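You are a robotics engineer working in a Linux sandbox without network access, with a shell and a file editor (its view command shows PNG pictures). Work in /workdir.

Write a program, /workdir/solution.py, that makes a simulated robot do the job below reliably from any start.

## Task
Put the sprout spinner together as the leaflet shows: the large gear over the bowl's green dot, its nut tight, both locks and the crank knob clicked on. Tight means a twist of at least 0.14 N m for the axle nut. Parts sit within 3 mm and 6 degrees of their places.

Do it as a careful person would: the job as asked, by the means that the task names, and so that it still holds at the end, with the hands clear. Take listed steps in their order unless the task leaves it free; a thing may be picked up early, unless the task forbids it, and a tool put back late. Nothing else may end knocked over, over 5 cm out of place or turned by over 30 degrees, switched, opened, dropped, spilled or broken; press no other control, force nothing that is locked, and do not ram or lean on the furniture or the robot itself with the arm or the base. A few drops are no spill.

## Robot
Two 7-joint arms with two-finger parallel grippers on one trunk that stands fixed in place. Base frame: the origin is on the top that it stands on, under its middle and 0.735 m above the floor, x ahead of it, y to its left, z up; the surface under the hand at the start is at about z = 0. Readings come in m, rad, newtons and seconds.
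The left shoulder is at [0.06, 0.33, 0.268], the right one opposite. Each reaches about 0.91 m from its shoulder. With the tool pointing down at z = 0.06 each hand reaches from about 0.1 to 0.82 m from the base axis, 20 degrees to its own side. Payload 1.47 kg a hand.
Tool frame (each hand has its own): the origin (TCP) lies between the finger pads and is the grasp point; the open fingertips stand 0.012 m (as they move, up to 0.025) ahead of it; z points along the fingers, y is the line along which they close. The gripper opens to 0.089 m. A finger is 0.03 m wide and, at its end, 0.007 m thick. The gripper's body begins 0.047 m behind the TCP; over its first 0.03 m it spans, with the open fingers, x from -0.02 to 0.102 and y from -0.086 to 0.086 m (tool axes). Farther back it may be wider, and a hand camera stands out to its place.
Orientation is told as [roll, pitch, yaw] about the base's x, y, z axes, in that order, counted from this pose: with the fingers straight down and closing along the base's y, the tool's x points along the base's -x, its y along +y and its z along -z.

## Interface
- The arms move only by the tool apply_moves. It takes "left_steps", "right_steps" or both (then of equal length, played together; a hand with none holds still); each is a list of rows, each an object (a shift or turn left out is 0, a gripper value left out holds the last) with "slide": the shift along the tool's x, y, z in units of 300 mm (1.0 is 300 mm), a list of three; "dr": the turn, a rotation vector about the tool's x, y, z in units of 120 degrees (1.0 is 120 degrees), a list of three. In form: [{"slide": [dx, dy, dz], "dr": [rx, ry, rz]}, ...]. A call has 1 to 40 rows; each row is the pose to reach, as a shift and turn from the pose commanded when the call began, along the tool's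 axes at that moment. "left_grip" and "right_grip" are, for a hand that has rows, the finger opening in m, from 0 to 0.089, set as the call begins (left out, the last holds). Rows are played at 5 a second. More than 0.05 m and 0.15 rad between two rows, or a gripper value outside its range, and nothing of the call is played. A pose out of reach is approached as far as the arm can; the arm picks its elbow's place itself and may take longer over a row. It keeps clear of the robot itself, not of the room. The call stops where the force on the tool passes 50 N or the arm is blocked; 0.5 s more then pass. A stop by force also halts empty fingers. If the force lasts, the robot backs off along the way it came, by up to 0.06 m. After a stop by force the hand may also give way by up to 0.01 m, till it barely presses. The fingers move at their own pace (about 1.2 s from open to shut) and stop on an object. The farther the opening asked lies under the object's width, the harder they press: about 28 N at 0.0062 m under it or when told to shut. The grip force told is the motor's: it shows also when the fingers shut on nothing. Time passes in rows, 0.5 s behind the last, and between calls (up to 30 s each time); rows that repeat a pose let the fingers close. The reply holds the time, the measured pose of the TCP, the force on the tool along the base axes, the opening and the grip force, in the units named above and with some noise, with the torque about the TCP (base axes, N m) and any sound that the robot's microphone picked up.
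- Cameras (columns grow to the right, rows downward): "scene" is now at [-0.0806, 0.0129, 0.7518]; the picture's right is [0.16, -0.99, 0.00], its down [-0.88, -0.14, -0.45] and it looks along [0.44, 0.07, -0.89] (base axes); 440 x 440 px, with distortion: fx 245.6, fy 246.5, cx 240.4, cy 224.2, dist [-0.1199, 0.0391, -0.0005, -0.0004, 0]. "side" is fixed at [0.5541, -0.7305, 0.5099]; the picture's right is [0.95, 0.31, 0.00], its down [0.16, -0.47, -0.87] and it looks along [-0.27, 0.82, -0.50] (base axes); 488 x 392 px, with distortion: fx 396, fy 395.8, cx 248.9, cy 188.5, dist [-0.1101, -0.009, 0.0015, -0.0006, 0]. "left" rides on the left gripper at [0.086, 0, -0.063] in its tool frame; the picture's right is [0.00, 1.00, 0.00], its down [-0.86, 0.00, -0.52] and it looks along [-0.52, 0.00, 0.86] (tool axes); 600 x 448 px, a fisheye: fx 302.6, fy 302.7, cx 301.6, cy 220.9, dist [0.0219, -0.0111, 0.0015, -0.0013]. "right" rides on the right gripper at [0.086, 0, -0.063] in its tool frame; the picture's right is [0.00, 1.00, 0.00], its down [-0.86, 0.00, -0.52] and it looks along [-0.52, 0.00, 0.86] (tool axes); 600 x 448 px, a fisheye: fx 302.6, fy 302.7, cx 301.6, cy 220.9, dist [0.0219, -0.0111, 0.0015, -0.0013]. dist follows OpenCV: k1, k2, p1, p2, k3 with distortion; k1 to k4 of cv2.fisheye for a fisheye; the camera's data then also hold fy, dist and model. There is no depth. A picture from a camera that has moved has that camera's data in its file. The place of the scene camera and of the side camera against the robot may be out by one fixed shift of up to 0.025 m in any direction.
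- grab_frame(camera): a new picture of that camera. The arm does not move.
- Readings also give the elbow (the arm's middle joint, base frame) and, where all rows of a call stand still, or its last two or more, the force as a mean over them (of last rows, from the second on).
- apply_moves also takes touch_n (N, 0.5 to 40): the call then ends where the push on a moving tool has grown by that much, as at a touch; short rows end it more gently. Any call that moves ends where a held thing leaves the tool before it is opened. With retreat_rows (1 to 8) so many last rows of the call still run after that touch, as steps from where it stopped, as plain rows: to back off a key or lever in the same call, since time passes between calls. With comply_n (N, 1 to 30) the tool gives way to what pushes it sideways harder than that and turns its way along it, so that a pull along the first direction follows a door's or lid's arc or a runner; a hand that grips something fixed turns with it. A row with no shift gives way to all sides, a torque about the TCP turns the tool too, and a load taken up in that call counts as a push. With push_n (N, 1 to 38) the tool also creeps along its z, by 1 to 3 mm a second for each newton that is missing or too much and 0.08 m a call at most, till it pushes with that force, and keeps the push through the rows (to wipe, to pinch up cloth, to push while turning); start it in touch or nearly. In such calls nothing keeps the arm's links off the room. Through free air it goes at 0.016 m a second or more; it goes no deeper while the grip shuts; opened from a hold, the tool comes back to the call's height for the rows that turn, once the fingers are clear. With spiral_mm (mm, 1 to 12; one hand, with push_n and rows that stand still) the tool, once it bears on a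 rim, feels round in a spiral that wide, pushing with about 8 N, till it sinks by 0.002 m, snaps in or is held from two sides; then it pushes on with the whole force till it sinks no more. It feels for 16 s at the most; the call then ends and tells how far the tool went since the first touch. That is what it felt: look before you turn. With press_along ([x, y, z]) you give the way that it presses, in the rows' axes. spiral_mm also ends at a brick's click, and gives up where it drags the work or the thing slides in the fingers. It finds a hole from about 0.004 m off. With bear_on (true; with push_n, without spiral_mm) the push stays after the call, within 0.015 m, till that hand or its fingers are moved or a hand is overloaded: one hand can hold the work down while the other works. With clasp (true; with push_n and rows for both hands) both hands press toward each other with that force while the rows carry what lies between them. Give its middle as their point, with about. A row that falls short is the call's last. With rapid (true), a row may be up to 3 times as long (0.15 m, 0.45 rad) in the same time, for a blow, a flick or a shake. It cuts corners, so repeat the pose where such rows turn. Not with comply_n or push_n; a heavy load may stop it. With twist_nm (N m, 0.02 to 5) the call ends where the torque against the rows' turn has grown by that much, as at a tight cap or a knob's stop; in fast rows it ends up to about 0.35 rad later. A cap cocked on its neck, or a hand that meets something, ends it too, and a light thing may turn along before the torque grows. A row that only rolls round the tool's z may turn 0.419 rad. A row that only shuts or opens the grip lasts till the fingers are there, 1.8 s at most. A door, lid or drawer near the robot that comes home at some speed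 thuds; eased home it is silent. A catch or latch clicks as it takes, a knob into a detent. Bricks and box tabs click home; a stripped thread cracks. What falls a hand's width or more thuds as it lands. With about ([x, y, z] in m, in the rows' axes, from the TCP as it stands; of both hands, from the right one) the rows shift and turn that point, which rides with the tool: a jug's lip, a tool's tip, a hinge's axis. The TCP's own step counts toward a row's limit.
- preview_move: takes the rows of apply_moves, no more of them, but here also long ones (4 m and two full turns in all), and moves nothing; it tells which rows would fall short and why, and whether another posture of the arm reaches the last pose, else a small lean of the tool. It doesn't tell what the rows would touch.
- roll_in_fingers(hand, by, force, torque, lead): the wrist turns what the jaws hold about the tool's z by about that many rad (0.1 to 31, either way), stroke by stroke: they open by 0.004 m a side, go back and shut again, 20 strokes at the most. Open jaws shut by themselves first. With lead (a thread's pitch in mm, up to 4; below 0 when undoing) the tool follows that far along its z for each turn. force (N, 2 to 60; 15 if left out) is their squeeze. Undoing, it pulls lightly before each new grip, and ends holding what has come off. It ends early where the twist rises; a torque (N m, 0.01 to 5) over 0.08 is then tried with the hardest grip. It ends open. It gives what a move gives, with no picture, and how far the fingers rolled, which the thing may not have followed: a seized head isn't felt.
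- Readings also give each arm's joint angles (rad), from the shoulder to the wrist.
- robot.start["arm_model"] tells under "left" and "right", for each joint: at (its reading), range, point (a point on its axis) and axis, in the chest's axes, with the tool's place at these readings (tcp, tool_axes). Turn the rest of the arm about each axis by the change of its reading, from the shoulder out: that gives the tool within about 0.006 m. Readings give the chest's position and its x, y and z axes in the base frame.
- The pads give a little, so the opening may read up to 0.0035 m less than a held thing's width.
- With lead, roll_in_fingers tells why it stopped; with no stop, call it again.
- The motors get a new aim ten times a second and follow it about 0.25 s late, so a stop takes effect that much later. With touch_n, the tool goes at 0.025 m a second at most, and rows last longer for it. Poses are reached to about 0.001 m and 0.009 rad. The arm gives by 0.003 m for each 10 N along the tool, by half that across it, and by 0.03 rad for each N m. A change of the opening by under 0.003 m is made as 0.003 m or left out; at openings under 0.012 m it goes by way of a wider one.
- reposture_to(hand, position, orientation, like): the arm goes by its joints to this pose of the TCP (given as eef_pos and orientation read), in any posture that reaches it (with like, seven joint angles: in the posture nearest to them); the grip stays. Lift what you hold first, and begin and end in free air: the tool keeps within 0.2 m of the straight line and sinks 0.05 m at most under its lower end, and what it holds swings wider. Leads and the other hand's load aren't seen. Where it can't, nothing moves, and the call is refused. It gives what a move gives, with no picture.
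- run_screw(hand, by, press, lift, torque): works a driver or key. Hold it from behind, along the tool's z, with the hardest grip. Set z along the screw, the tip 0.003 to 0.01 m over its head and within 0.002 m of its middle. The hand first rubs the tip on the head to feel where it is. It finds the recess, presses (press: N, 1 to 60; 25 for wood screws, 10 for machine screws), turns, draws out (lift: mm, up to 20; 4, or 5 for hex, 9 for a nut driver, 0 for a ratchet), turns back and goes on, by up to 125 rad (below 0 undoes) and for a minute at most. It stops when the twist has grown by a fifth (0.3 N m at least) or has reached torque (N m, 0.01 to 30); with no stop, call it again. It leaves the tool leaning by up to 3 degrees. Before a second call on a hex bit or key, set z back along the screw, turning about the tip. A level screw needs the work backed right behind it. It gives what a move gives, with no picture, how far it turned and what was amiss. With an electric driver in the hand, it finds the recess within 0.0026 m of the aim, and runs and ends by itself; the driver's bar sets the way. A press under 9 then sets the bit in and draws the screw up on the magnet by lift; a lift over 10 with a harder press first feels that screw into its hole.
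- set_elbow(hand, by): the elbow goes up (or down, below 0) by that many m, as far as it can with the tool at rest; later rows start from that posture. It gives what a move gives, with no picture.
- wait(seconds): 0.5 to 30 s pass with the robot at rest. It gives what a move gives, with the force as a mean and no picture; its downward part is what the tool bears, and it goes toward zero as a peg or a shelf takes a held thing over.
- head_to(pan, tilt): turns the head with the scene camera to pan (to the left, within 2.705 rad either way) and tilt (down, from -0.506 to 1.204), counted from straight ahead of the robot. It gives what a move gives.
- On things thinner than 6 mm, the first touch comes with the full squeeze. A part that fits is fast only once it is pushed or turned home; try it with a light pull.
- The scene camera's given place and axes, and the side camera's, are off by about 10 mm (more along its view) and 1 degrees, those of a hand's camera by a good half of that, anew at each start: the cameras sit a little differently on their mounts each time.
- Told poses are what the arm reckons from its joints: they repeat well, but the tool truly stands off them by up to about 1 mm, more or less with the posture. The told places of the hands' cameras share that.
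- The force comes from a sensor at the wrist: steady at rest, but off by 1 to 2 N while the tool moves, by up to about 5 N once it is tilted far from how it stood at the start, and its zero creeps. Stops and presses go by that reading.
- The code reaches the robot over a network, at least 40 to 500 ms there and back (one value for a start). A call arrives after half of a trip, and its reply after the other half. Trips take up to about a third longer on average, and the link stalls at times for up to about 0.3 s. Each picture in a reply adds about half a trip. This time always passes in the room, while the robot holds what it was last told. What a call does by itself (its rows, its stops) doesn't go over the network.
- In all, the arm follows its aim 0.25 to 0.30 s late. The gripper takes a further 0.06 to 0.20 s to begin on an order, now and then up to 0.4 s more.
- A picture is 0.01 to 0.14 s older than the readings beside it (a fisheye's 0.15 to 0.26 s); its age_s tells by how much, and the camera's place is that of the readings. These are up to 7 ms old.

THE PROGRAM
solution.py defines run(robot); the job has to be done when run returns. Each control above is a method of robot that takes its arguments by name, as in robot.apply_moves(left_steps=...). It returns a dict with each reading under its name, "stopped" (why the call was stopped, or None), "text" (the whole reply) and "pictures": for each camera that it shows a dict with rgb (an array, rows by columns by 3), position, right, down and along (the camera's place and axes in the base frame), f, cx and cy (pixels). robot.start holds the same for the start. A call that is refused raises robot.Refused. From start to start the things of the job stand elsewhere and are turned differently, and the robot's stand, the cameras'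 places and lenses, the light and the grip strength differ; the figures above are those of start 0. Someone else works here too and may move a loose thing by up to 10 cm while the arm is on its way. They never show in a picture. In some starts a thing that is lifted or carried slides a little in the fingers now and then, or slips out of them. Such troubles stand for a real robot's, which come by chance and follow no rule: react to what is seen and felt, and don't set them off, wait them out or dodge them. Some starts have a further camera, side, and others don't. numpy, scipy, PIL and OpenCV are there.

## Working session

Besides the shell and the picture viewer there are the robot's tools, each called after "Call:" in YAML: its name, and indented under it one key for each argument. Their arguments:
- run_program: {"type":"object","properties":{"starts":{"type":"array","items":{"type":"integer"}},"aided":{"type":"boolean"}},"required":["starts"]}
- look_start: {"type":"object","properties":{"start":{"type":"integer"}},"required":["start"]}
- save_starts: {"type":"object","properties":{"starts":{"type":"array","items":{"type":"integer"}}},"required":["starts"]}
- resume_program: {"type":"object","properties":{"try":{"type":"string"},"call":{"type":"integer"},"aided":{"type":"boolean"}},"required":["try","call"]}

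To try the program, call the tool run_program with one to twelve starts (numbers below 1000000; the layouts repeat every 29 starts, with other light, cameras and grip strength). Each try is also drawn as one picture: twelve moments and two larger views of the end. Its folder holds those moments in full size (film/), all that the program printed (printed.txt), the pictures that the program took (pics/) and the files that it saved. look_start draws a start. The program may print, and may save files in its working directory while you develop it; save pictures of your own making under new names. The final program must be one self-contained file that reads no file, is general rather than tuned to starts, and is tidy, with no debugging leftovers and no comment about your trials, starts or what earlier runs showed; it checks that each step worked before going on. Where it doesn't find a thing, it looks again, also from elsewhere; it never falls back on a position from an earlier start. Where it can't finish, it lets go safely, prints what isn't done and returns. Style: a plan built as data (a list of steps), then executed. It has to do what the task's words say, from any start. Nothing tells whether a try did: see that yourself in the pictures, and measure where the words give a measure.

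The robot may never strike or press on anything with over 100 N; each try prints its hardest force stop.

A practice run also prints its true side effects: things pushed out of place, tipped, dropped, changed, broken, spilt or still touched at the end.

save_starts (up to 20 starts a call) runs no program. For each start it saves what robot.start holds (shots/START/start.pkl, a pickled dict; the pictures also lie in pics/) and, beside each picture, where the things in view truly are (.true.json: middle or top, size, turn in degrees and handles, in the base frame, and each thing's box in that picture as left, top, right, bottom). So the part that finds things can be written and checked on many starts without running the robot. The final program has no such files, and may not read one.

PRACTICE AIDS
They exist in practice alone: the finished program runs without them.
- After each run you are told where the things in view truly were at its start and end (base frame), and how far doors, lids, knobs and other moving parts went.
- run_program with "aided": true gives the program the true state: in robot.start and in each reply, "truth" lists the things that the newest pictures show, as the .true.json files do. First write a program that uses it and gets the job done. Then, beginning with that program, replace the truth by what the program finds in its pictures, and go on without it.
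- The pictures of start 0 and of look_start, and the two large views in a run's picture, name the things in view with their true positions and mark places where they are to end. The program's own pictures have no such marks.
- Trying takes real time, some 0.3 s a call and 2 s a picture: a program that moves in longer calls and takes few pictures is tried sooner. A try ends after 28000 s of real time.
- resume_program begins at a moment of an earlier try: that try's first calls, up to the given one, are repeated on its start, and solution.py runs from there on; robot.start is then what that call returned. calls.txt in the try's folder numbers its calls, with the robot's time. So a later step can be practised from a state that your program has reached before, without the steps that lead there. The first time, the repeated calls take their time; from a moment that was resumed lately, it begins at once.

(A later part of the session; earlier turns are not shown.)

```bash
cd /workdir; ls; ls dev runs; cat dev/kin.py; cat dev/xlib.py; cat dev/xlib2.py; cat dev/e6.py
```

```text
dev
pics
runs
shots
solution.py
start0
view
dev:
cal0.pkl
cal0l.pkl
e1.py
e2.py
e3.py
e4.py
e5.py
e6.py
geo.py
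kin.py
m2.py
m3.py
m4.py
meas.py
mont.py
pp.sh
pv.py
t2.py
truths.py
xlib.py
xlib2.py

runs:
003_start0
004_start0
005_start0
006_start0
007_start0
008_start0
def turn(axis, angle):
    """Rotation matrices about one axis, for an angle or an array of them."""
    angle = np.asarray(angle, float)[..., None, None]
    x, y, z = unit(axis)
    k = np.array([[0, -z, y], [z, 0, -x], [-y, x, 0]])
    return np.eye(3) + np.sin(angle) * k + (1 - np.cos(angle)) * (k @ k)


def apply(R, v):
    return np.einsum('...ij,...j->...i', R, v)


def dot(a, b):
    return np.sum(a * b, -1)


def wrap(angle, period=2 * math.pi):
    return (angle + period / 2) % period - period / 2


def angle_about(axis, a, b):
    """The turn about the axis that takes a toward b."""
    return np.arctan2(dot(axis, np.cross(a, b)), dot(a, b) - dot(a, axis) * dot(b, axis))


def angles_for(axis, a, b, value):
    """Both turns about the axis after which a . b equals the value; NaN where there is none."""
    along = dot(a, axis) * dot(b, axis)
    c, s = dot(a, b) - along, dot(axis, np.cross(a, b))
    with np.errstate(invalid='ignore', divide='ignore'):
        spread = np.arccos((value - along) / np.hypot(c, s))
    return np.stack([np.arctan2(s, c) + spread, np.arctan2(s, c) - spread])


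class Chain:
    """Forward and closed-form inverse kinematics of one arm."""

    def __init__(self, model, chest, axes):
        axes = np.array(axes)
        self.at = np.array(model['at'])
        self.low, self.high = np.array(model['range']).T
        self.point = np.array(chest) + np.array(model['point']) @ axes
        self.axis = np.array([unit(a) for a in np.array(model['axis']) @ axes])
        self.tcp = np.array(chest) + np.array(model['tcp']) @ axes
        self.tool = Rot.from_matrix((np.array(model['tool_axes']) @ axes).T).as_matrix()

    def links(self, q):
        """For postures q, each link's motion (R, t) away from the model's posture."""
        R, t, out = np.eye(3), np.zeros(3), []
        for j in range(7):
            Rj = turn(self.axis[j], q[..., j] - self.at[j])
            R, t = R @ Rj, t + apply(R, self.point[j] - Rj @ self.point[j])
            out.append((R, t))
        return out

    def forward(self, q):
        R, t = self.links(q)[6]
        return t + R @ self.tcp, R @ self.tool

    def postures(self, p, R, count=72):
        """All postures that reach a tool pose, sampled over the last joint."""
        a, S, E, W, G = self.axis, self.point[0], self.point[3], self.point[4], self.point[6]
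        d7 = np.linspace(self.low[6], self.high[6], count) - self.at[6]
        whole = R @ self.tool.T
        R6 = whole @ turn(a[6], -d7)
        reach = p + whole @ (G - self.tcp) + R6 @ (W - G) - S
        d4 = angles_for(a[3], W - E, E - S, (dot(reach, reach) - dot(W - E, W - E) - dot(E - S, E - S)) / 2)
        R4 = turn(a[3], d4)
        bent = R4 @ (W - E) + E - S
        a6 = R6 @ a[5]
        d5 = angles_for(a[4], a[5], apply(R4.swapaxes(-1, -2), bent), dot(a6, reach))
        R45 = R4 @ turn(a[4], d5)

        def frame(u, v):
            u, v = np.broadcast_arrays(u, v)
            return np.stack([unit(u), unit(np.cross(u, v)), unit(np.cross(u, np.cross(u, v)))], -1)
        R3 = frame(reach, a6) @ frame(bent, R45 @ a[5]).swapaxes(-1, -2)
        d6 = angle_about(a[5], a[6], apply((R3 @ R45).swapaxes(-1, -2), R6 @ a[6]))
        d2 = angles_for(a[1], a[2], a[0], dot(R3 @ a[2], a[0]))
        R2 = turn(a[1], d2)
        d1 = angle_about(a[0], R2 @ a[2], R3 @ a[2])
        d3 = angle_about(a[2], a[3], apply((turn(a[0], d1) @ R2).swapaxes(-1, -2), R3 @ a[3]))
        q = np.stack(np.broadcast_arrays(d1, d2, d3, d4, d5, d6, d7), -1).reshape(-1, 7) + self.at
        middle = (self.low + self.high) / 2
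        q = middle + wrap(q - middle)
        return q[np.all((q >= self.low) & (q <= self.high), 1)]
import math, json, pickle
import numpy as np, cv2
from scipy.spatial.transform import Rotation as Rot
R0 = np.diag([-1.0, 1.0, -1.0])
CAM_P = np.array([0.086, 0, -0.063])
CAM_R = np.array([[0, 1, 0], [-0.8557, 0, -0.5176], [-0.5176, 0, 0.8557]]).T
def unit(v):
    v = np.asarray(v, float); return v / np.linalg.norm(v, axis=-1, keepdims=True)
def rpy(r, p, y): return Rot.from_euler('xyz', [r, p, y]).as_matrix() @ R0
def down(yaw): return rpy(0, 0, yaw)
def rot(axis, a): return Rot.from_rotvec(unit(axis) * a).as_matrix()
class X:
    def __init__(s, robot):
        s.r = robot; s.last = robot.start; s.n = 0; s.log = []
    def pose(s, h):
        return np.array(s.last[h + '_eef_pos']), rpy(*s.last[h + '_orientation'])
    def call(s, name, **k):
        r = getattr(s.r, name)(**k)
        if name != 'preview_move' and 'left_eef_pos' in r: s.last = r
        return r
    def rows(s, h, p, R, step=0.045, turn=0.14):
        p0, Ra = s.pose(h)
        d = Ra.T @ (np.asarray(p) - p0); w = Rot.from_matrix(Ra.T @ R).as_rotvec()
        n = max(1, math.ceil(np.linalg.norm(d) / step), math.ceil(np.linalg.norm(w) / turn))
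        return [{'slide': list(d * (i + 1) / n / 0.3), 'dr': list(w * (i + 1) / n / math.radians(120))} for i in range(n)]
    def go(s, h, p, R=None, grip=None, step=0.045, turn=0.14, hold=1, show=True, **k):
        if R is None: R = s.pose(h)[1]
        rows = s.rows(h, p, R, step, turn); rows += [rows[-1]] * hold
        while len(rows) > 40:
            s.call('apply_moves', **{h + '_steps': rows[:30]})
            rows = s.rows(h, p, R, step, turn); rows += [rows[-1]] * hold
        if grip is not None: k[h + '_grip'] = grip
        r = s.call('apply_moves', **{h + '_steps': rows}, **k)
        if show: s.show(h, r, p)
        return r
    def show(s, h, r, p=None):
        print(f"t={r['time']:.1f} {h} pos {r[h+'_eef_pos']} ori {r[h+'_orientation']} F {r[h+'_contact_force']} M {r[h+'_moment']} gap {r[h+'_finger_gap']} gf {r[h+'_grasp_force']} q {r[h+'_joint angles']} stop={r['stopped']}", '' if p is None else 'err %s' % np.round((np.array(r[h+'_eef_pos']) - p) * 1000, 1))
        extra = [l for l in r['text'].split('\n') if l.split(':')[0] not in KEYS]
        if extra: print('    TEXT', extra)
    def grip(s, h, g):
        r = s.call('apply_moves', **{h + '_steps': [{}], h + '_grip': g}); s.show(h, r); return r
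    def snap(s, cam, name):
        r = s.call('grab_frame', camera=cam)
        pic = r['pictures'][cam]
        pickle.dump({'pic': pic, 'truth': r.get('truth'), 'read': {k: v for k, v in s.last.items() if k not in ('pictures', 'arm_model')}}, open(f'{name}.pkl', 'wb'))
        return pic
    def look(s, h, target, dist, R, name):
        cam = np.asarray(target) - dist * (R @ CAM_R[:, 2])
        s.go(h, cam - R @ CAM_P, R)
        return s.snap(h, name)
KEYS = {'time', 'chest position', 'chest axes', 'head pan, tilt'} | {h + k for h in ('left_', 'right_') for k in ('eef_pos', 'orientation', 'contact_force', 'moment', 'finger_gap', 'grasp_force', 'joint angles', 'elbow')}
def things(r):
    d = {}
    for t in r['truth'] if isinstance(r['truth'], list) else r['truth']['things']:
        d.setdefault(t['name'], []).append(t)
    return d
class Y(X):
    def __init__(s, robot):
        X.__init__(s, robot); st = robot.start
        if 'arm_model' not in st: st = dict(st, arm_model=pickle.load(open('/workdir/shots/0/start.pkl', 'rb'))['arm_model'])
        s.chain = {h: Chain(st['arm_model'][h], [0, 0, .268], np.eye(3)) for h in ('left', 'right')}
        if 'left_eef_pos' not in st: s.call('wait', seconds=0.5)
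    def fly(s, h, p, R, z=0.24):
        p0, Ra = s.pose(h); c = s.chain[h]
        if p0[2] < z - 0.02: s.go(h, [p0[0], p0[1], z], show=False)
        t = np.array([p[0], p[1], max(z, p[2])])
        Q = c.postures(t, R); m = np.minimum(Q - c.low, c.high - Q)
        cost = 0.5 * Q[:, 2] ** 2 + Q[:, 4] ** 2 + (np.maximum(0.3 - m, 0) ** 2).sum(1) * 10
        q = Q[cost.argmin()]
        r = s.call('reposture_to', hand=h, position=[float(v) for v in t], orientation=list(Rot.from_matrix(R @ R0).as_euler('xyz')), like=[float(v) for v in q])
        s.show(h, r, t)
    def truth(s, *names):
        r = s.call('grab_frame', camera='scene')
        for t in r['truth']:
            if any(n in t['name'] for n in names) and 'size' in t: print('   TRUTH', t['name'], t['centre'], t['yaw'], t['tilt'], t['foot_top_z'])
    def pick(s, h, name, p, R, opening, grip=0.0):
        p = np.array(p); print('--- pick', name)
        s.fly(h, p, R)
        s.go(h, p + [0, 0, 0.05], R, grip=opening, show=False); s.snap(h, name + '_pre')
        s.go(h, p, R, step=0.015, touch_n=8); s.grip(h, grip); s.snap(h, name + '_held')
        s.go(h, p + [0, 0, 0.05], R, step=.02)
    def lower(s, h, name, p, R, above=0.03, under=0.004, touch=5):
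        p = np.array(p); print('--- lower', name)
        s.fly(h, p, R); s.go(h, p + [0, 0, above], R); s.snap(h, name + '_over')
        r = s.go(h, p - [0, 0, under], R, step=0.002, hold=0, touch_n=touch); s.snap(h, name + '_touch')
        return r
    def push(s, h, n=15, force=10, **k):
        r = s.call('apply_moves', **{h + '_steps': [{}] * n}, push_n=force, **k); s.show(h, r); return r
    def leave(s, h, name, opening, up=0.06):
        s.grip(h, opening); p, R = s.pose(h); s.go(h, p + [0, 0, up], R, step=.02, show=False); s.snap(h, name + '_after')
def run(robot):
    x = Y(robot); r = math.radians
    BL = np.array([.2931, .0731, 0]); BR = np.array([.294, .0739, 0]); Z = np.array([0, 0, 1.])
    x.fly('right', [0.35, -0.35, 0.3], down(-1))
    x.pick('left', 'basket', [0.29, 0.355, 0.051], down(r(-90)), 0.04)
    x.lower('left', 'basket', BL + Z * 0.044, down(r(-135)), above=0.04)
    x.truth('basket', 'bowl'); x.push('left', 8, 5); x.leave('left', 'basket', 0.035, 0.1); x.truth('basket', 'bowl')
    x.pick('left', 'disc', [0.438, 0.525, 0.034 + 0.026], down(r(-84)), 0.04)
    x.lower('left', 'disc', BL + Z * 0.108, down(r(-135)), under=0.008)
    x.truth('disc', 'bowl'); x.push('left', 8, 5); x.leave('left', 'disc', 0.035); x.truth('disc', 'basket', 'bowl')
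    x.fly('left', [0.35, 0.4, 0.3], down(-1))
    x.pick('right', 'lid', [0.419, -0.1937, 0.046], down(r(-92)), 0.04)
    x.lower('right', 'lid', BR + 0.033 * np.array([math.cos(r(-15)), math.sin(r(-15)), 0]) + Z * (0.0854 + 0.036), down(r(-105)), above=0.035)
    x.truth('lid', 'disc', 'bowl')
```

View /workdir/start0/pics/000_scene.png

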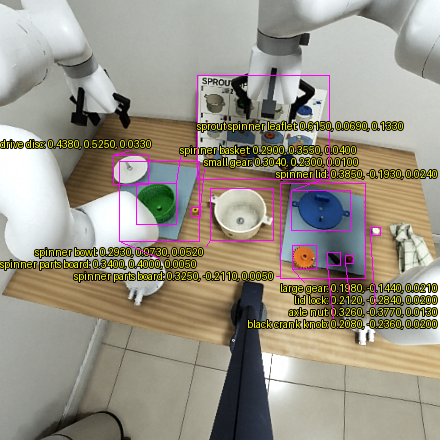

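```bash
cd /workdir; cat dev/pv.py dev/mont.py dev/geo.py dev/meas.py dev/m2.py dev/truths.py dev/pp.sh; ls runs/008_start0 runs/004_start0 runs/005_start0 runs/006_start0 view
```

```text
import sys,pickle,cv2,numpy as np
sys.path.insert(0,'/workdir/dev')
from mont import mont
# pv.py cols scale out flip files
cols,scale,out,flip=int(sys.argv[1]),float(sys.argv[2]),sys.argv[3],sys.argv[4]
ims=[]
for f in sys.argv[5:]:
    im=pickle.load(open(f,'rb'))['pic']['rgb'][:,:,::-1].copy()
    if ',' in flip:
        x0,y0,x1,y1=map(int,flip.split(',')); im=im[y0:y1,x0:x1]
    if flip=='1': im=im[::-1,::-1]
    ims.append(np.ascontiguousarray(im))
mont(ims,cols,scale,out,labels=[f.split('/')[-1][:-4] for f in sys.argv[5:]])
import cv2,numpy as np,sys
def mont(files,cols,scale=1,out='/workdir/view/m.png',labels=None):
    ims=[cv2.imread(f) if isinstance(f,str) else f for f in files]
    ims=[cv2.resize(i,None,fx=scale,fy=scale,interpolation=cv2.INTER_CUBIC if scale>1 else cv2.INTER_AREA) for i in ims]
    h=max(i.shape[0] for i in ims); w=max(i.shape[1] for i in ims)
    rows=(len(ims)+cols-1)//cols
    M=np.zeros((rows*h,cols*w,3),np.uint8)
    for k,i in enumerate(ims):
        i=i.copy()
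        if labels: cv2.putText(i,str(labels[k]),(3,14),0,0.5,(0,255,255),1,cv2.LINE_AA)
        M[k//cols*h:k//cols*h+i.shape[0],k%cols*w:k%cols*w+i.shape[1]]=i
    cv2.imwrite(out,M)
if __name__=='__main__':
    import os
    mont(sys.argv[4:],int(sys.argv[1]),float(sys.argv[2]),sys.argv[3],labels=['/'.join(f.split('/')[-3:]) for f in sys.argv[4:]])
import numpy as np, cv2, pickle
def proj(pic,P):
    P=np.asarray(P,float); A=np.array([pic['right'],pic['down'],pic['along']])
    q=(P-pic['position'])@A.T
    d=pic['dist']
    if pic['model']=='fisheye':
        r=np.hypot(q[...,0],q[...,1]); th=np.arctan2(r,q[...,2]); t2=th*th
        td=th*(1+t2*(d[0]+t2*(d[1]+t2*(d[2]+t2*d[3])))); s=td/np.maximum(r,1e-12)
        x,y=q[...,0]*s,q[...,1]*s
    else:
        a,b=q[...,0]/q[...,2],q[...,1]/q[...,2]; r2=a*a+b*b; k=1+r2*(d[0]+r2*(d[1]+r2*d[4]))
        x=a*k+2*d[2]*a*b+d[3]*(r2+2*a*a); y=b*k+d[2]*(r2+2*b*b)+2*d[3]*a*b
    return np.stack([pic['f']*x+pic['cx'],pic['fy']*y+pic['cy']],-1)
def ortho(pic,c,u,v,w,h,res):
    a=(np.arange(int(w/res))-w/res/2+.5)*res; b=(np.arange(int(h/res))-h/res/2+.5)*res
    P=np.asarray(c)+a[None,:,None]*np.asarray(u)+b[:,None,None]*np.asarray(v)
    m=proj(pic,P).astype(np.float32)
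    return cv2.remap(pic['rgb'],m[...,0],m[...,1],cv2.INTER_CUBIC)
def load(f): return pickle.load(open(f,'rb'))['pic']
import sys,glob; sys.path.insert(0,'/workdir/dev')
from xlib import *
from geo import *
from mont import mont
from scipy.optimize import least_squares
from scipy.ndimage import map_coordinates, gaussian_filter1d
np.set_printoptions(precision=3,suppress=True,linewidth=200)
def corr(pic,m):
    """m: shift (camera axes, m) and turn (camera axes)"""
    C=np.array([pic['right'],pic['down'],pic['along']]).T
    u,_,vt=np.linalg.svd(C); C=u@vt
    C2=C@Rot.from_rotvec(m[3:6]).as_matrix()
    q=dict(pic); q['position']=pic['position']+C@m[:3]; q['right'],q['down'],q['along']=C2.T
    if len(m)>6:
        q['f']=pic['f']*(1+m[6]); q['fy']=pic['fy']*(1+m[6]); q['cx']=pic['cx']+m[7]*300; q['cy']=pic['cy']+m[8]*300
    return q
def ring(c,r,z,n=120):
    a=np.arange(n)*2*np.pi/n; N=np.stack([np.cos(a),np.sin(a),0*a],1)
    return np.array([c[0],c[1],z])+r*N, N
def search(pic,P,N,rng,chan,sign):
    uv=proj(pic,P); T=np.cross([0,0,1],N); t=proj(pic,P+T*1e-4)-uv; t/=np.linalg.norm(t,axis=1)[:,None]
    n=np.stack([t[:,1],-t[:,0]],1); n*=np.sign(np.sum(n*(proj(pic,P+N*1e-4)-uv),1))[:,None]
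    im=pic['rgb'].astype(np.float32)@np.array(chan,np.float32)
    s=np.arange(-rng-1.5,rng+1.6,0.25); pr=0
    for k in(-1,0,1):
        q=uv[:,None]+s[None,:,None]*n[:,None]+k*t[:,None]
        pr=pr+map_coordinates(im,[q[...,1],q[...,0]],order=1,mode='nearest')/3
    g=sign*gaussian_filter1d(pr,3,axis=1,order=1)[:,6:-6]*4; s=s[6:-6]
    i=np.clip(g.argmax(1),1,len(s)-2); r=np.arange(len(i)); a,b,c=g[r,i-1],g[r,i],g[r,i+1]
    off=s[i]+0.25*np.clip(0.5*(a-c)/(a-2*b+c-1e-9),-1,1)
    ok=(b>4)&(uv[:,0]>5)&(uv[:,0]<595)&(uv[:,1]>5)&(uv[:,1]<443)&(g.argmax(1)==i)
    return uv+off[:,None]*n,n,ok
def solve(items,p0,free,rngs=(25,15,8,4,2.5,2),show=True):
    """items: (pic,fn(p)->(P,N),chan,sign); p has 'm'"""
    p={k:np.array(v,float) for k,v in p0.items()}
    def unpack(x):
        q=dict(p); i=0
        for k in free:
            n=p[k].size; q[k]=x[i:i+n].reshape(p[k].shape); i+=n
        return q
    for rng in rngs:
        obs=[search(corr(pic,p['m']),*fn(p),rng,ch,sg) for pic,fn,ch,sg in items]
        def res(x):
            q=unpack(x)
            return np.concatenate([np.sum((proj(corr(pic,q['m']),fn(q)[0])-u)*n,1)[ok] for (pic,fn,_,_),(u,n,ok) in zip(items,obs)]+[q['m'][:3]/0.01,q['m'][3:6]/0.02])
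        r=least_squares(res,np.concatenate([p[k].ravel() for k in free]),loss='cauchy',f_scale=max(.3,rng/6),x_scale=1e-3)
        p=unpack(r.x)
        if show: print(rng,np.median(abs(r.fun)).round(3),len(r.fun))
    p['per']=[np.median(abs(np.sum((proj(corr(pic,p['m']),fn(p)[0])-u)*n,1)[ok])) if ok.any() else -1 for (pic,fn,_,_),(u,n,ok) in zip(items,obs)]
    return p
if __name__=='__main__':
    B=[load(f'runs/004_start0/bowl_{i}.pkl') for i in range(4)]+[load(f'runs/005_start0/c{i:02d}.pkl') for i in (5,7,10,12,14,15,16,17,18,19,20,21)]
    L=[load(f'runs/004_start0/lid_{i}.pkl') for i in range(4)]
    items=[(b,lambda p:ring(p['bc'],p['ro'],p['zr']),(0,0,1),-1) for b in B]
    p=solve(items,dict(m=np.zeros(6),bc=[.293,.073],ro=.079,zr=.088),['m','bc'])
    p.pop('per'); p.update(ri=.075,lc=[.385,-.193],lr=.079,lz=.014)
    items+=[(b,lambda p:ring(p['bc'],p['ri'],p['zr']),(0,0,1),1) for b in B]
    items+=[(b,lambda p:ring(p['lc'],p['lr'],p['lz']),(1,0.5,0),1) for b in L]
    p=solve(items,p,['m','bc','ro','zr','ri','lc','lr','lz'],(5,3,2,2))
    for k,v in p.items(): print(k,np.array(v)*1000 if k!='per' else np.array(v))
    pickle.dump(p,open('dev/cal0.pkl','wb'))
    p.pop('per'); p['m']=np.r_[p['m'],0,0,0]
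    p=solve(items,p,['m','bc','ro','zr','ri','lc','lr','lz'],(2,2))
    for k,v in p.items(): print(k,np.array(v)*1000 if k!='per' else np.array(v))
from meas import *
p=pickle.load(open('/workdir/dev/cal0.pkl','rb'))
def top(f,c,z,yaw,w,h=None,m=p['m'],px=580,grid=0.005,gam=0.7):
    pic=corr(load(f),m); u=np.array([np.cos(yaw),np.sin(yaw),0]); v=np.array([u[1],-u[0],0]); h=h or w
    res=w/px; im=ortho(pic,[c[0],c[1],z],u,v,w,h,res).astype(np.float32)
    im=np.ascontiguousarray((255*np.clip(im/np.percentile(im,99.5),0,1)**gam).astype(np.uint8)[:,:,::-1])
    H,W=im.shape[:2]
    for i in range(-30,31):
        for j in range(-30,31):
            x,y=int(W/2+i*grid/res),int(H/2+j*grid/res)
            if 0<=x<W and 0<=y<H: cv2.circle(im,(x,y),3 if i==0 and j==0 else 1,(255,0,255),-1)
    return im
if __name__=='__main__':
    d='/workdir/runs/004_start0/'; r=np.radians
    b=p['bc']; by=r(-105); e=b+0.092*np.array([np.cos(by),np.sin(by)]); l=p['lc']; ly=r(-92); le=l-0.092*np.array([np.cos(ly),np.sin(ly)])
    mont([top(d+'lid_0.pkl',l,.0125,ly,.22,grid=.01),top(d+'lid_3.pkl',le,.0125,ly,.05),top(d+'lid_0.pkl',l,.0375,ly,.12),
      top(d+'bowl_0.pkl',b,.0855,by,.24,grid=.01),top(d+'bowl_2.pkl',e,.0855,by,.05),top(d+'bowl_0.pkl',b,.006,by,.06),
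      top(d+'lgear_0.pkl',[.199,-.1435],.018,r(-102),.08),top(d+'knob_0.pkl',[.209,-.2355],.02,r(-7),.06),top(d+'nut_0.pkl',[.327,-.3765],.026,r(-43),.04)],3)
import json,glob,pickle,sys
def truth(s):
    d={}
    out=[]
    for f in sorted(glob.glob(f'/workdir/shots/{s}/pics/*.true.json')):
        for t in json.load(open(f))['things']:
            k=(t['name'],tuple(t['centre']))
            if k not in d:
                d[k]=t; out.append(t)
    return out
if __name__=='__main__':
    for s in range(29):
        st=pickle.load(open(f'/workdir/shots/{s}/start.pkl','rb'))
        print('==',s,list(st['pictures']),st['left_eef_pos'],st['right_eef_pos'],st['chest position'],st['head pan, tilt'])
        for t in sorted(truth(s),key=lambda t:t['name']):
            print('  ',t['name'],t['centre'],t['size'],t['yaw'],t['tilt'],t['foot_top_z'],{k:v for k,v in t.items() if k not in('name','centre','size','yaw','tilt','foot_top_z','box')})
#!/bin/bash
# short view of a run's printout
sed -e 's/ q \[[^]]*\]//' -e 's/,\? \?"[a-z]* joints allow[^"]*"//' -e "s/'[a-z]*_mean force: [^']*',\? \?//g" -e "s/,\? \?'stops so far[^']*'//" -e 's/the force on the tool changed by as much as was asked[^[]*err/TOUCH err/' "$1" | grep -av 'TEXT \[\]' | cut -c1-${2:-260}
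runs/004_start0:
basket_0.pkl
basket_1.pkl
basket_2.pkl
bowl_0.pkl
bowl_1.pkl
bowl_2.pkl
bowl_3.pkl
calls.txt
disc_0.pkl
disc_1.pkl
disc_2.pkl
disc_3.pkl
film
film.png
knob_0.pkl
knob_1.pkl
knob_2.pkl
lgear_0.pkl
lgear_1.pkl
lgear_2.pkl
lid_0.pkl
lid_1.pkl
lid_2.pkl
lid_3.pkl
lock_0.pkl
lock_1.pkl
lock_2.pkl
nut_0.pkl
nut_1.pkl
nut_2.pkl
pics
printed.txt
sgear_0.pkl
sgear_1.pkl
solution.py

runs/005_start0:
c00.pkl
c01.pkl
c02.pkl
c03.pkl
c04.pkl
c05.pkl
c06.pkl
c07.pkl
c08.pkl
c09.pkl
c10.pkl
c11.pkl
c12.pkl
c13.pkl
c14.pkl
c15.pkl
c16.pkl
c17.pkl
c18.pkl
c19.pkl
c20.pkl
c21.pkl
c22.pkl
c23.pkl
c24.pkl
c25.pkl
c26.pkl
calls.txt
film
film.png
pics
printed.txt
side0.0.pkl
side0.008.pkl
side0.018.pkl
side0.03.pkl
side0.06.pkl
solution.py

runs/006_start0:
basket_a.pkl
basket_b.pkl
basket_c.pkl
basket_d.pkl
basket_e.pkl
basket_held.pkl
basket_level.pkl
basket_pre.pkl
basket_up.pkl
calls.txt
disc_a.pkl
disc_b.pkl
disc_c.pkl
disc_d.pkl
disc_e.pkl
disc_held.pkl
disc_level.pkl
disc_pre.pkl
disc_up.pkl
film
film.png
lbowl_0.pkl
lbowl_1.pkl
lbowl_2.pkl
lbowl_3.pkl
lbowl_4.pkl
lgear_a.pkl
lgear_b.pkl
lgear_c.pkl
lgear_d.pkl
lgear_e.pkl
lgear_held.pkl
lgear_level.pkl
lgear_pre.pkl
lgear_up.pkl
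lid_a.pkl
lid_b.pkl
lid_c.pkl
lid_d.pkl
lid_e.pkl
lid_held.pkl
lid_level.pkl
lid_pre.pkl
lid_up.pkl
lock_a.pkl
lock_b.pkl
lock_c.pkl
lock_d.pkl
lock_e.pkl
lock_held.pkl
lock_level.pkl
lock_pre.pkl
lock_up.pkl
nut_a.pkl
nut_b.pkl
nut_c.pkl
nut_d.pkl
nut_e.pkl
nut_held.pkl
nut_level.pkl
nut_pre.pkl
nut_up.pkl
pics
printed.txt
sgear_a.pkl
sgear_b.pkl
sgear_c.pkl
sgear_d.pkl
sgear_e.pkl
sgear_held.pkl
sgear_level.pkl
sgear_pre.pkl
sgear_up.pkl
solution.py

runs/008_start0:
basket_after.pkl
basket_held.pkl
basket_over.pkl
basket_pre.pkl
basket_touch.pkl
calls.txt
disc_after.pkl
disc_held.pkl
disc_over.pkl
disc_pre.pkl
disc_touch.pkl
film
film.png
lid_held.pkl
lid_over.pkl
lid_pre.pkl
lid_touch.pkl
pics
printed.txt
solution.py

view:
m.png
m2.png
s0.png
scenes.png
```

```bash
cd /workdir; d=runs/008_start0; python3 dev/pv.py 3 0.9 view/m.png 0 $d/basket_{held,over,touch}.pkl $d/disc_{held,over,after}.pkl $d/lid_{held,over,touch}.pkl; d=runs/004_start0; python3 dev/pv.py 3 0.9 view/m2.png 0 $d/{bowl_1,lid_1,nut_1,lock_1,knob_1,lgear_1,disc_1,basket_1,sgear_1}.pkl
```

```text
(no output)
```

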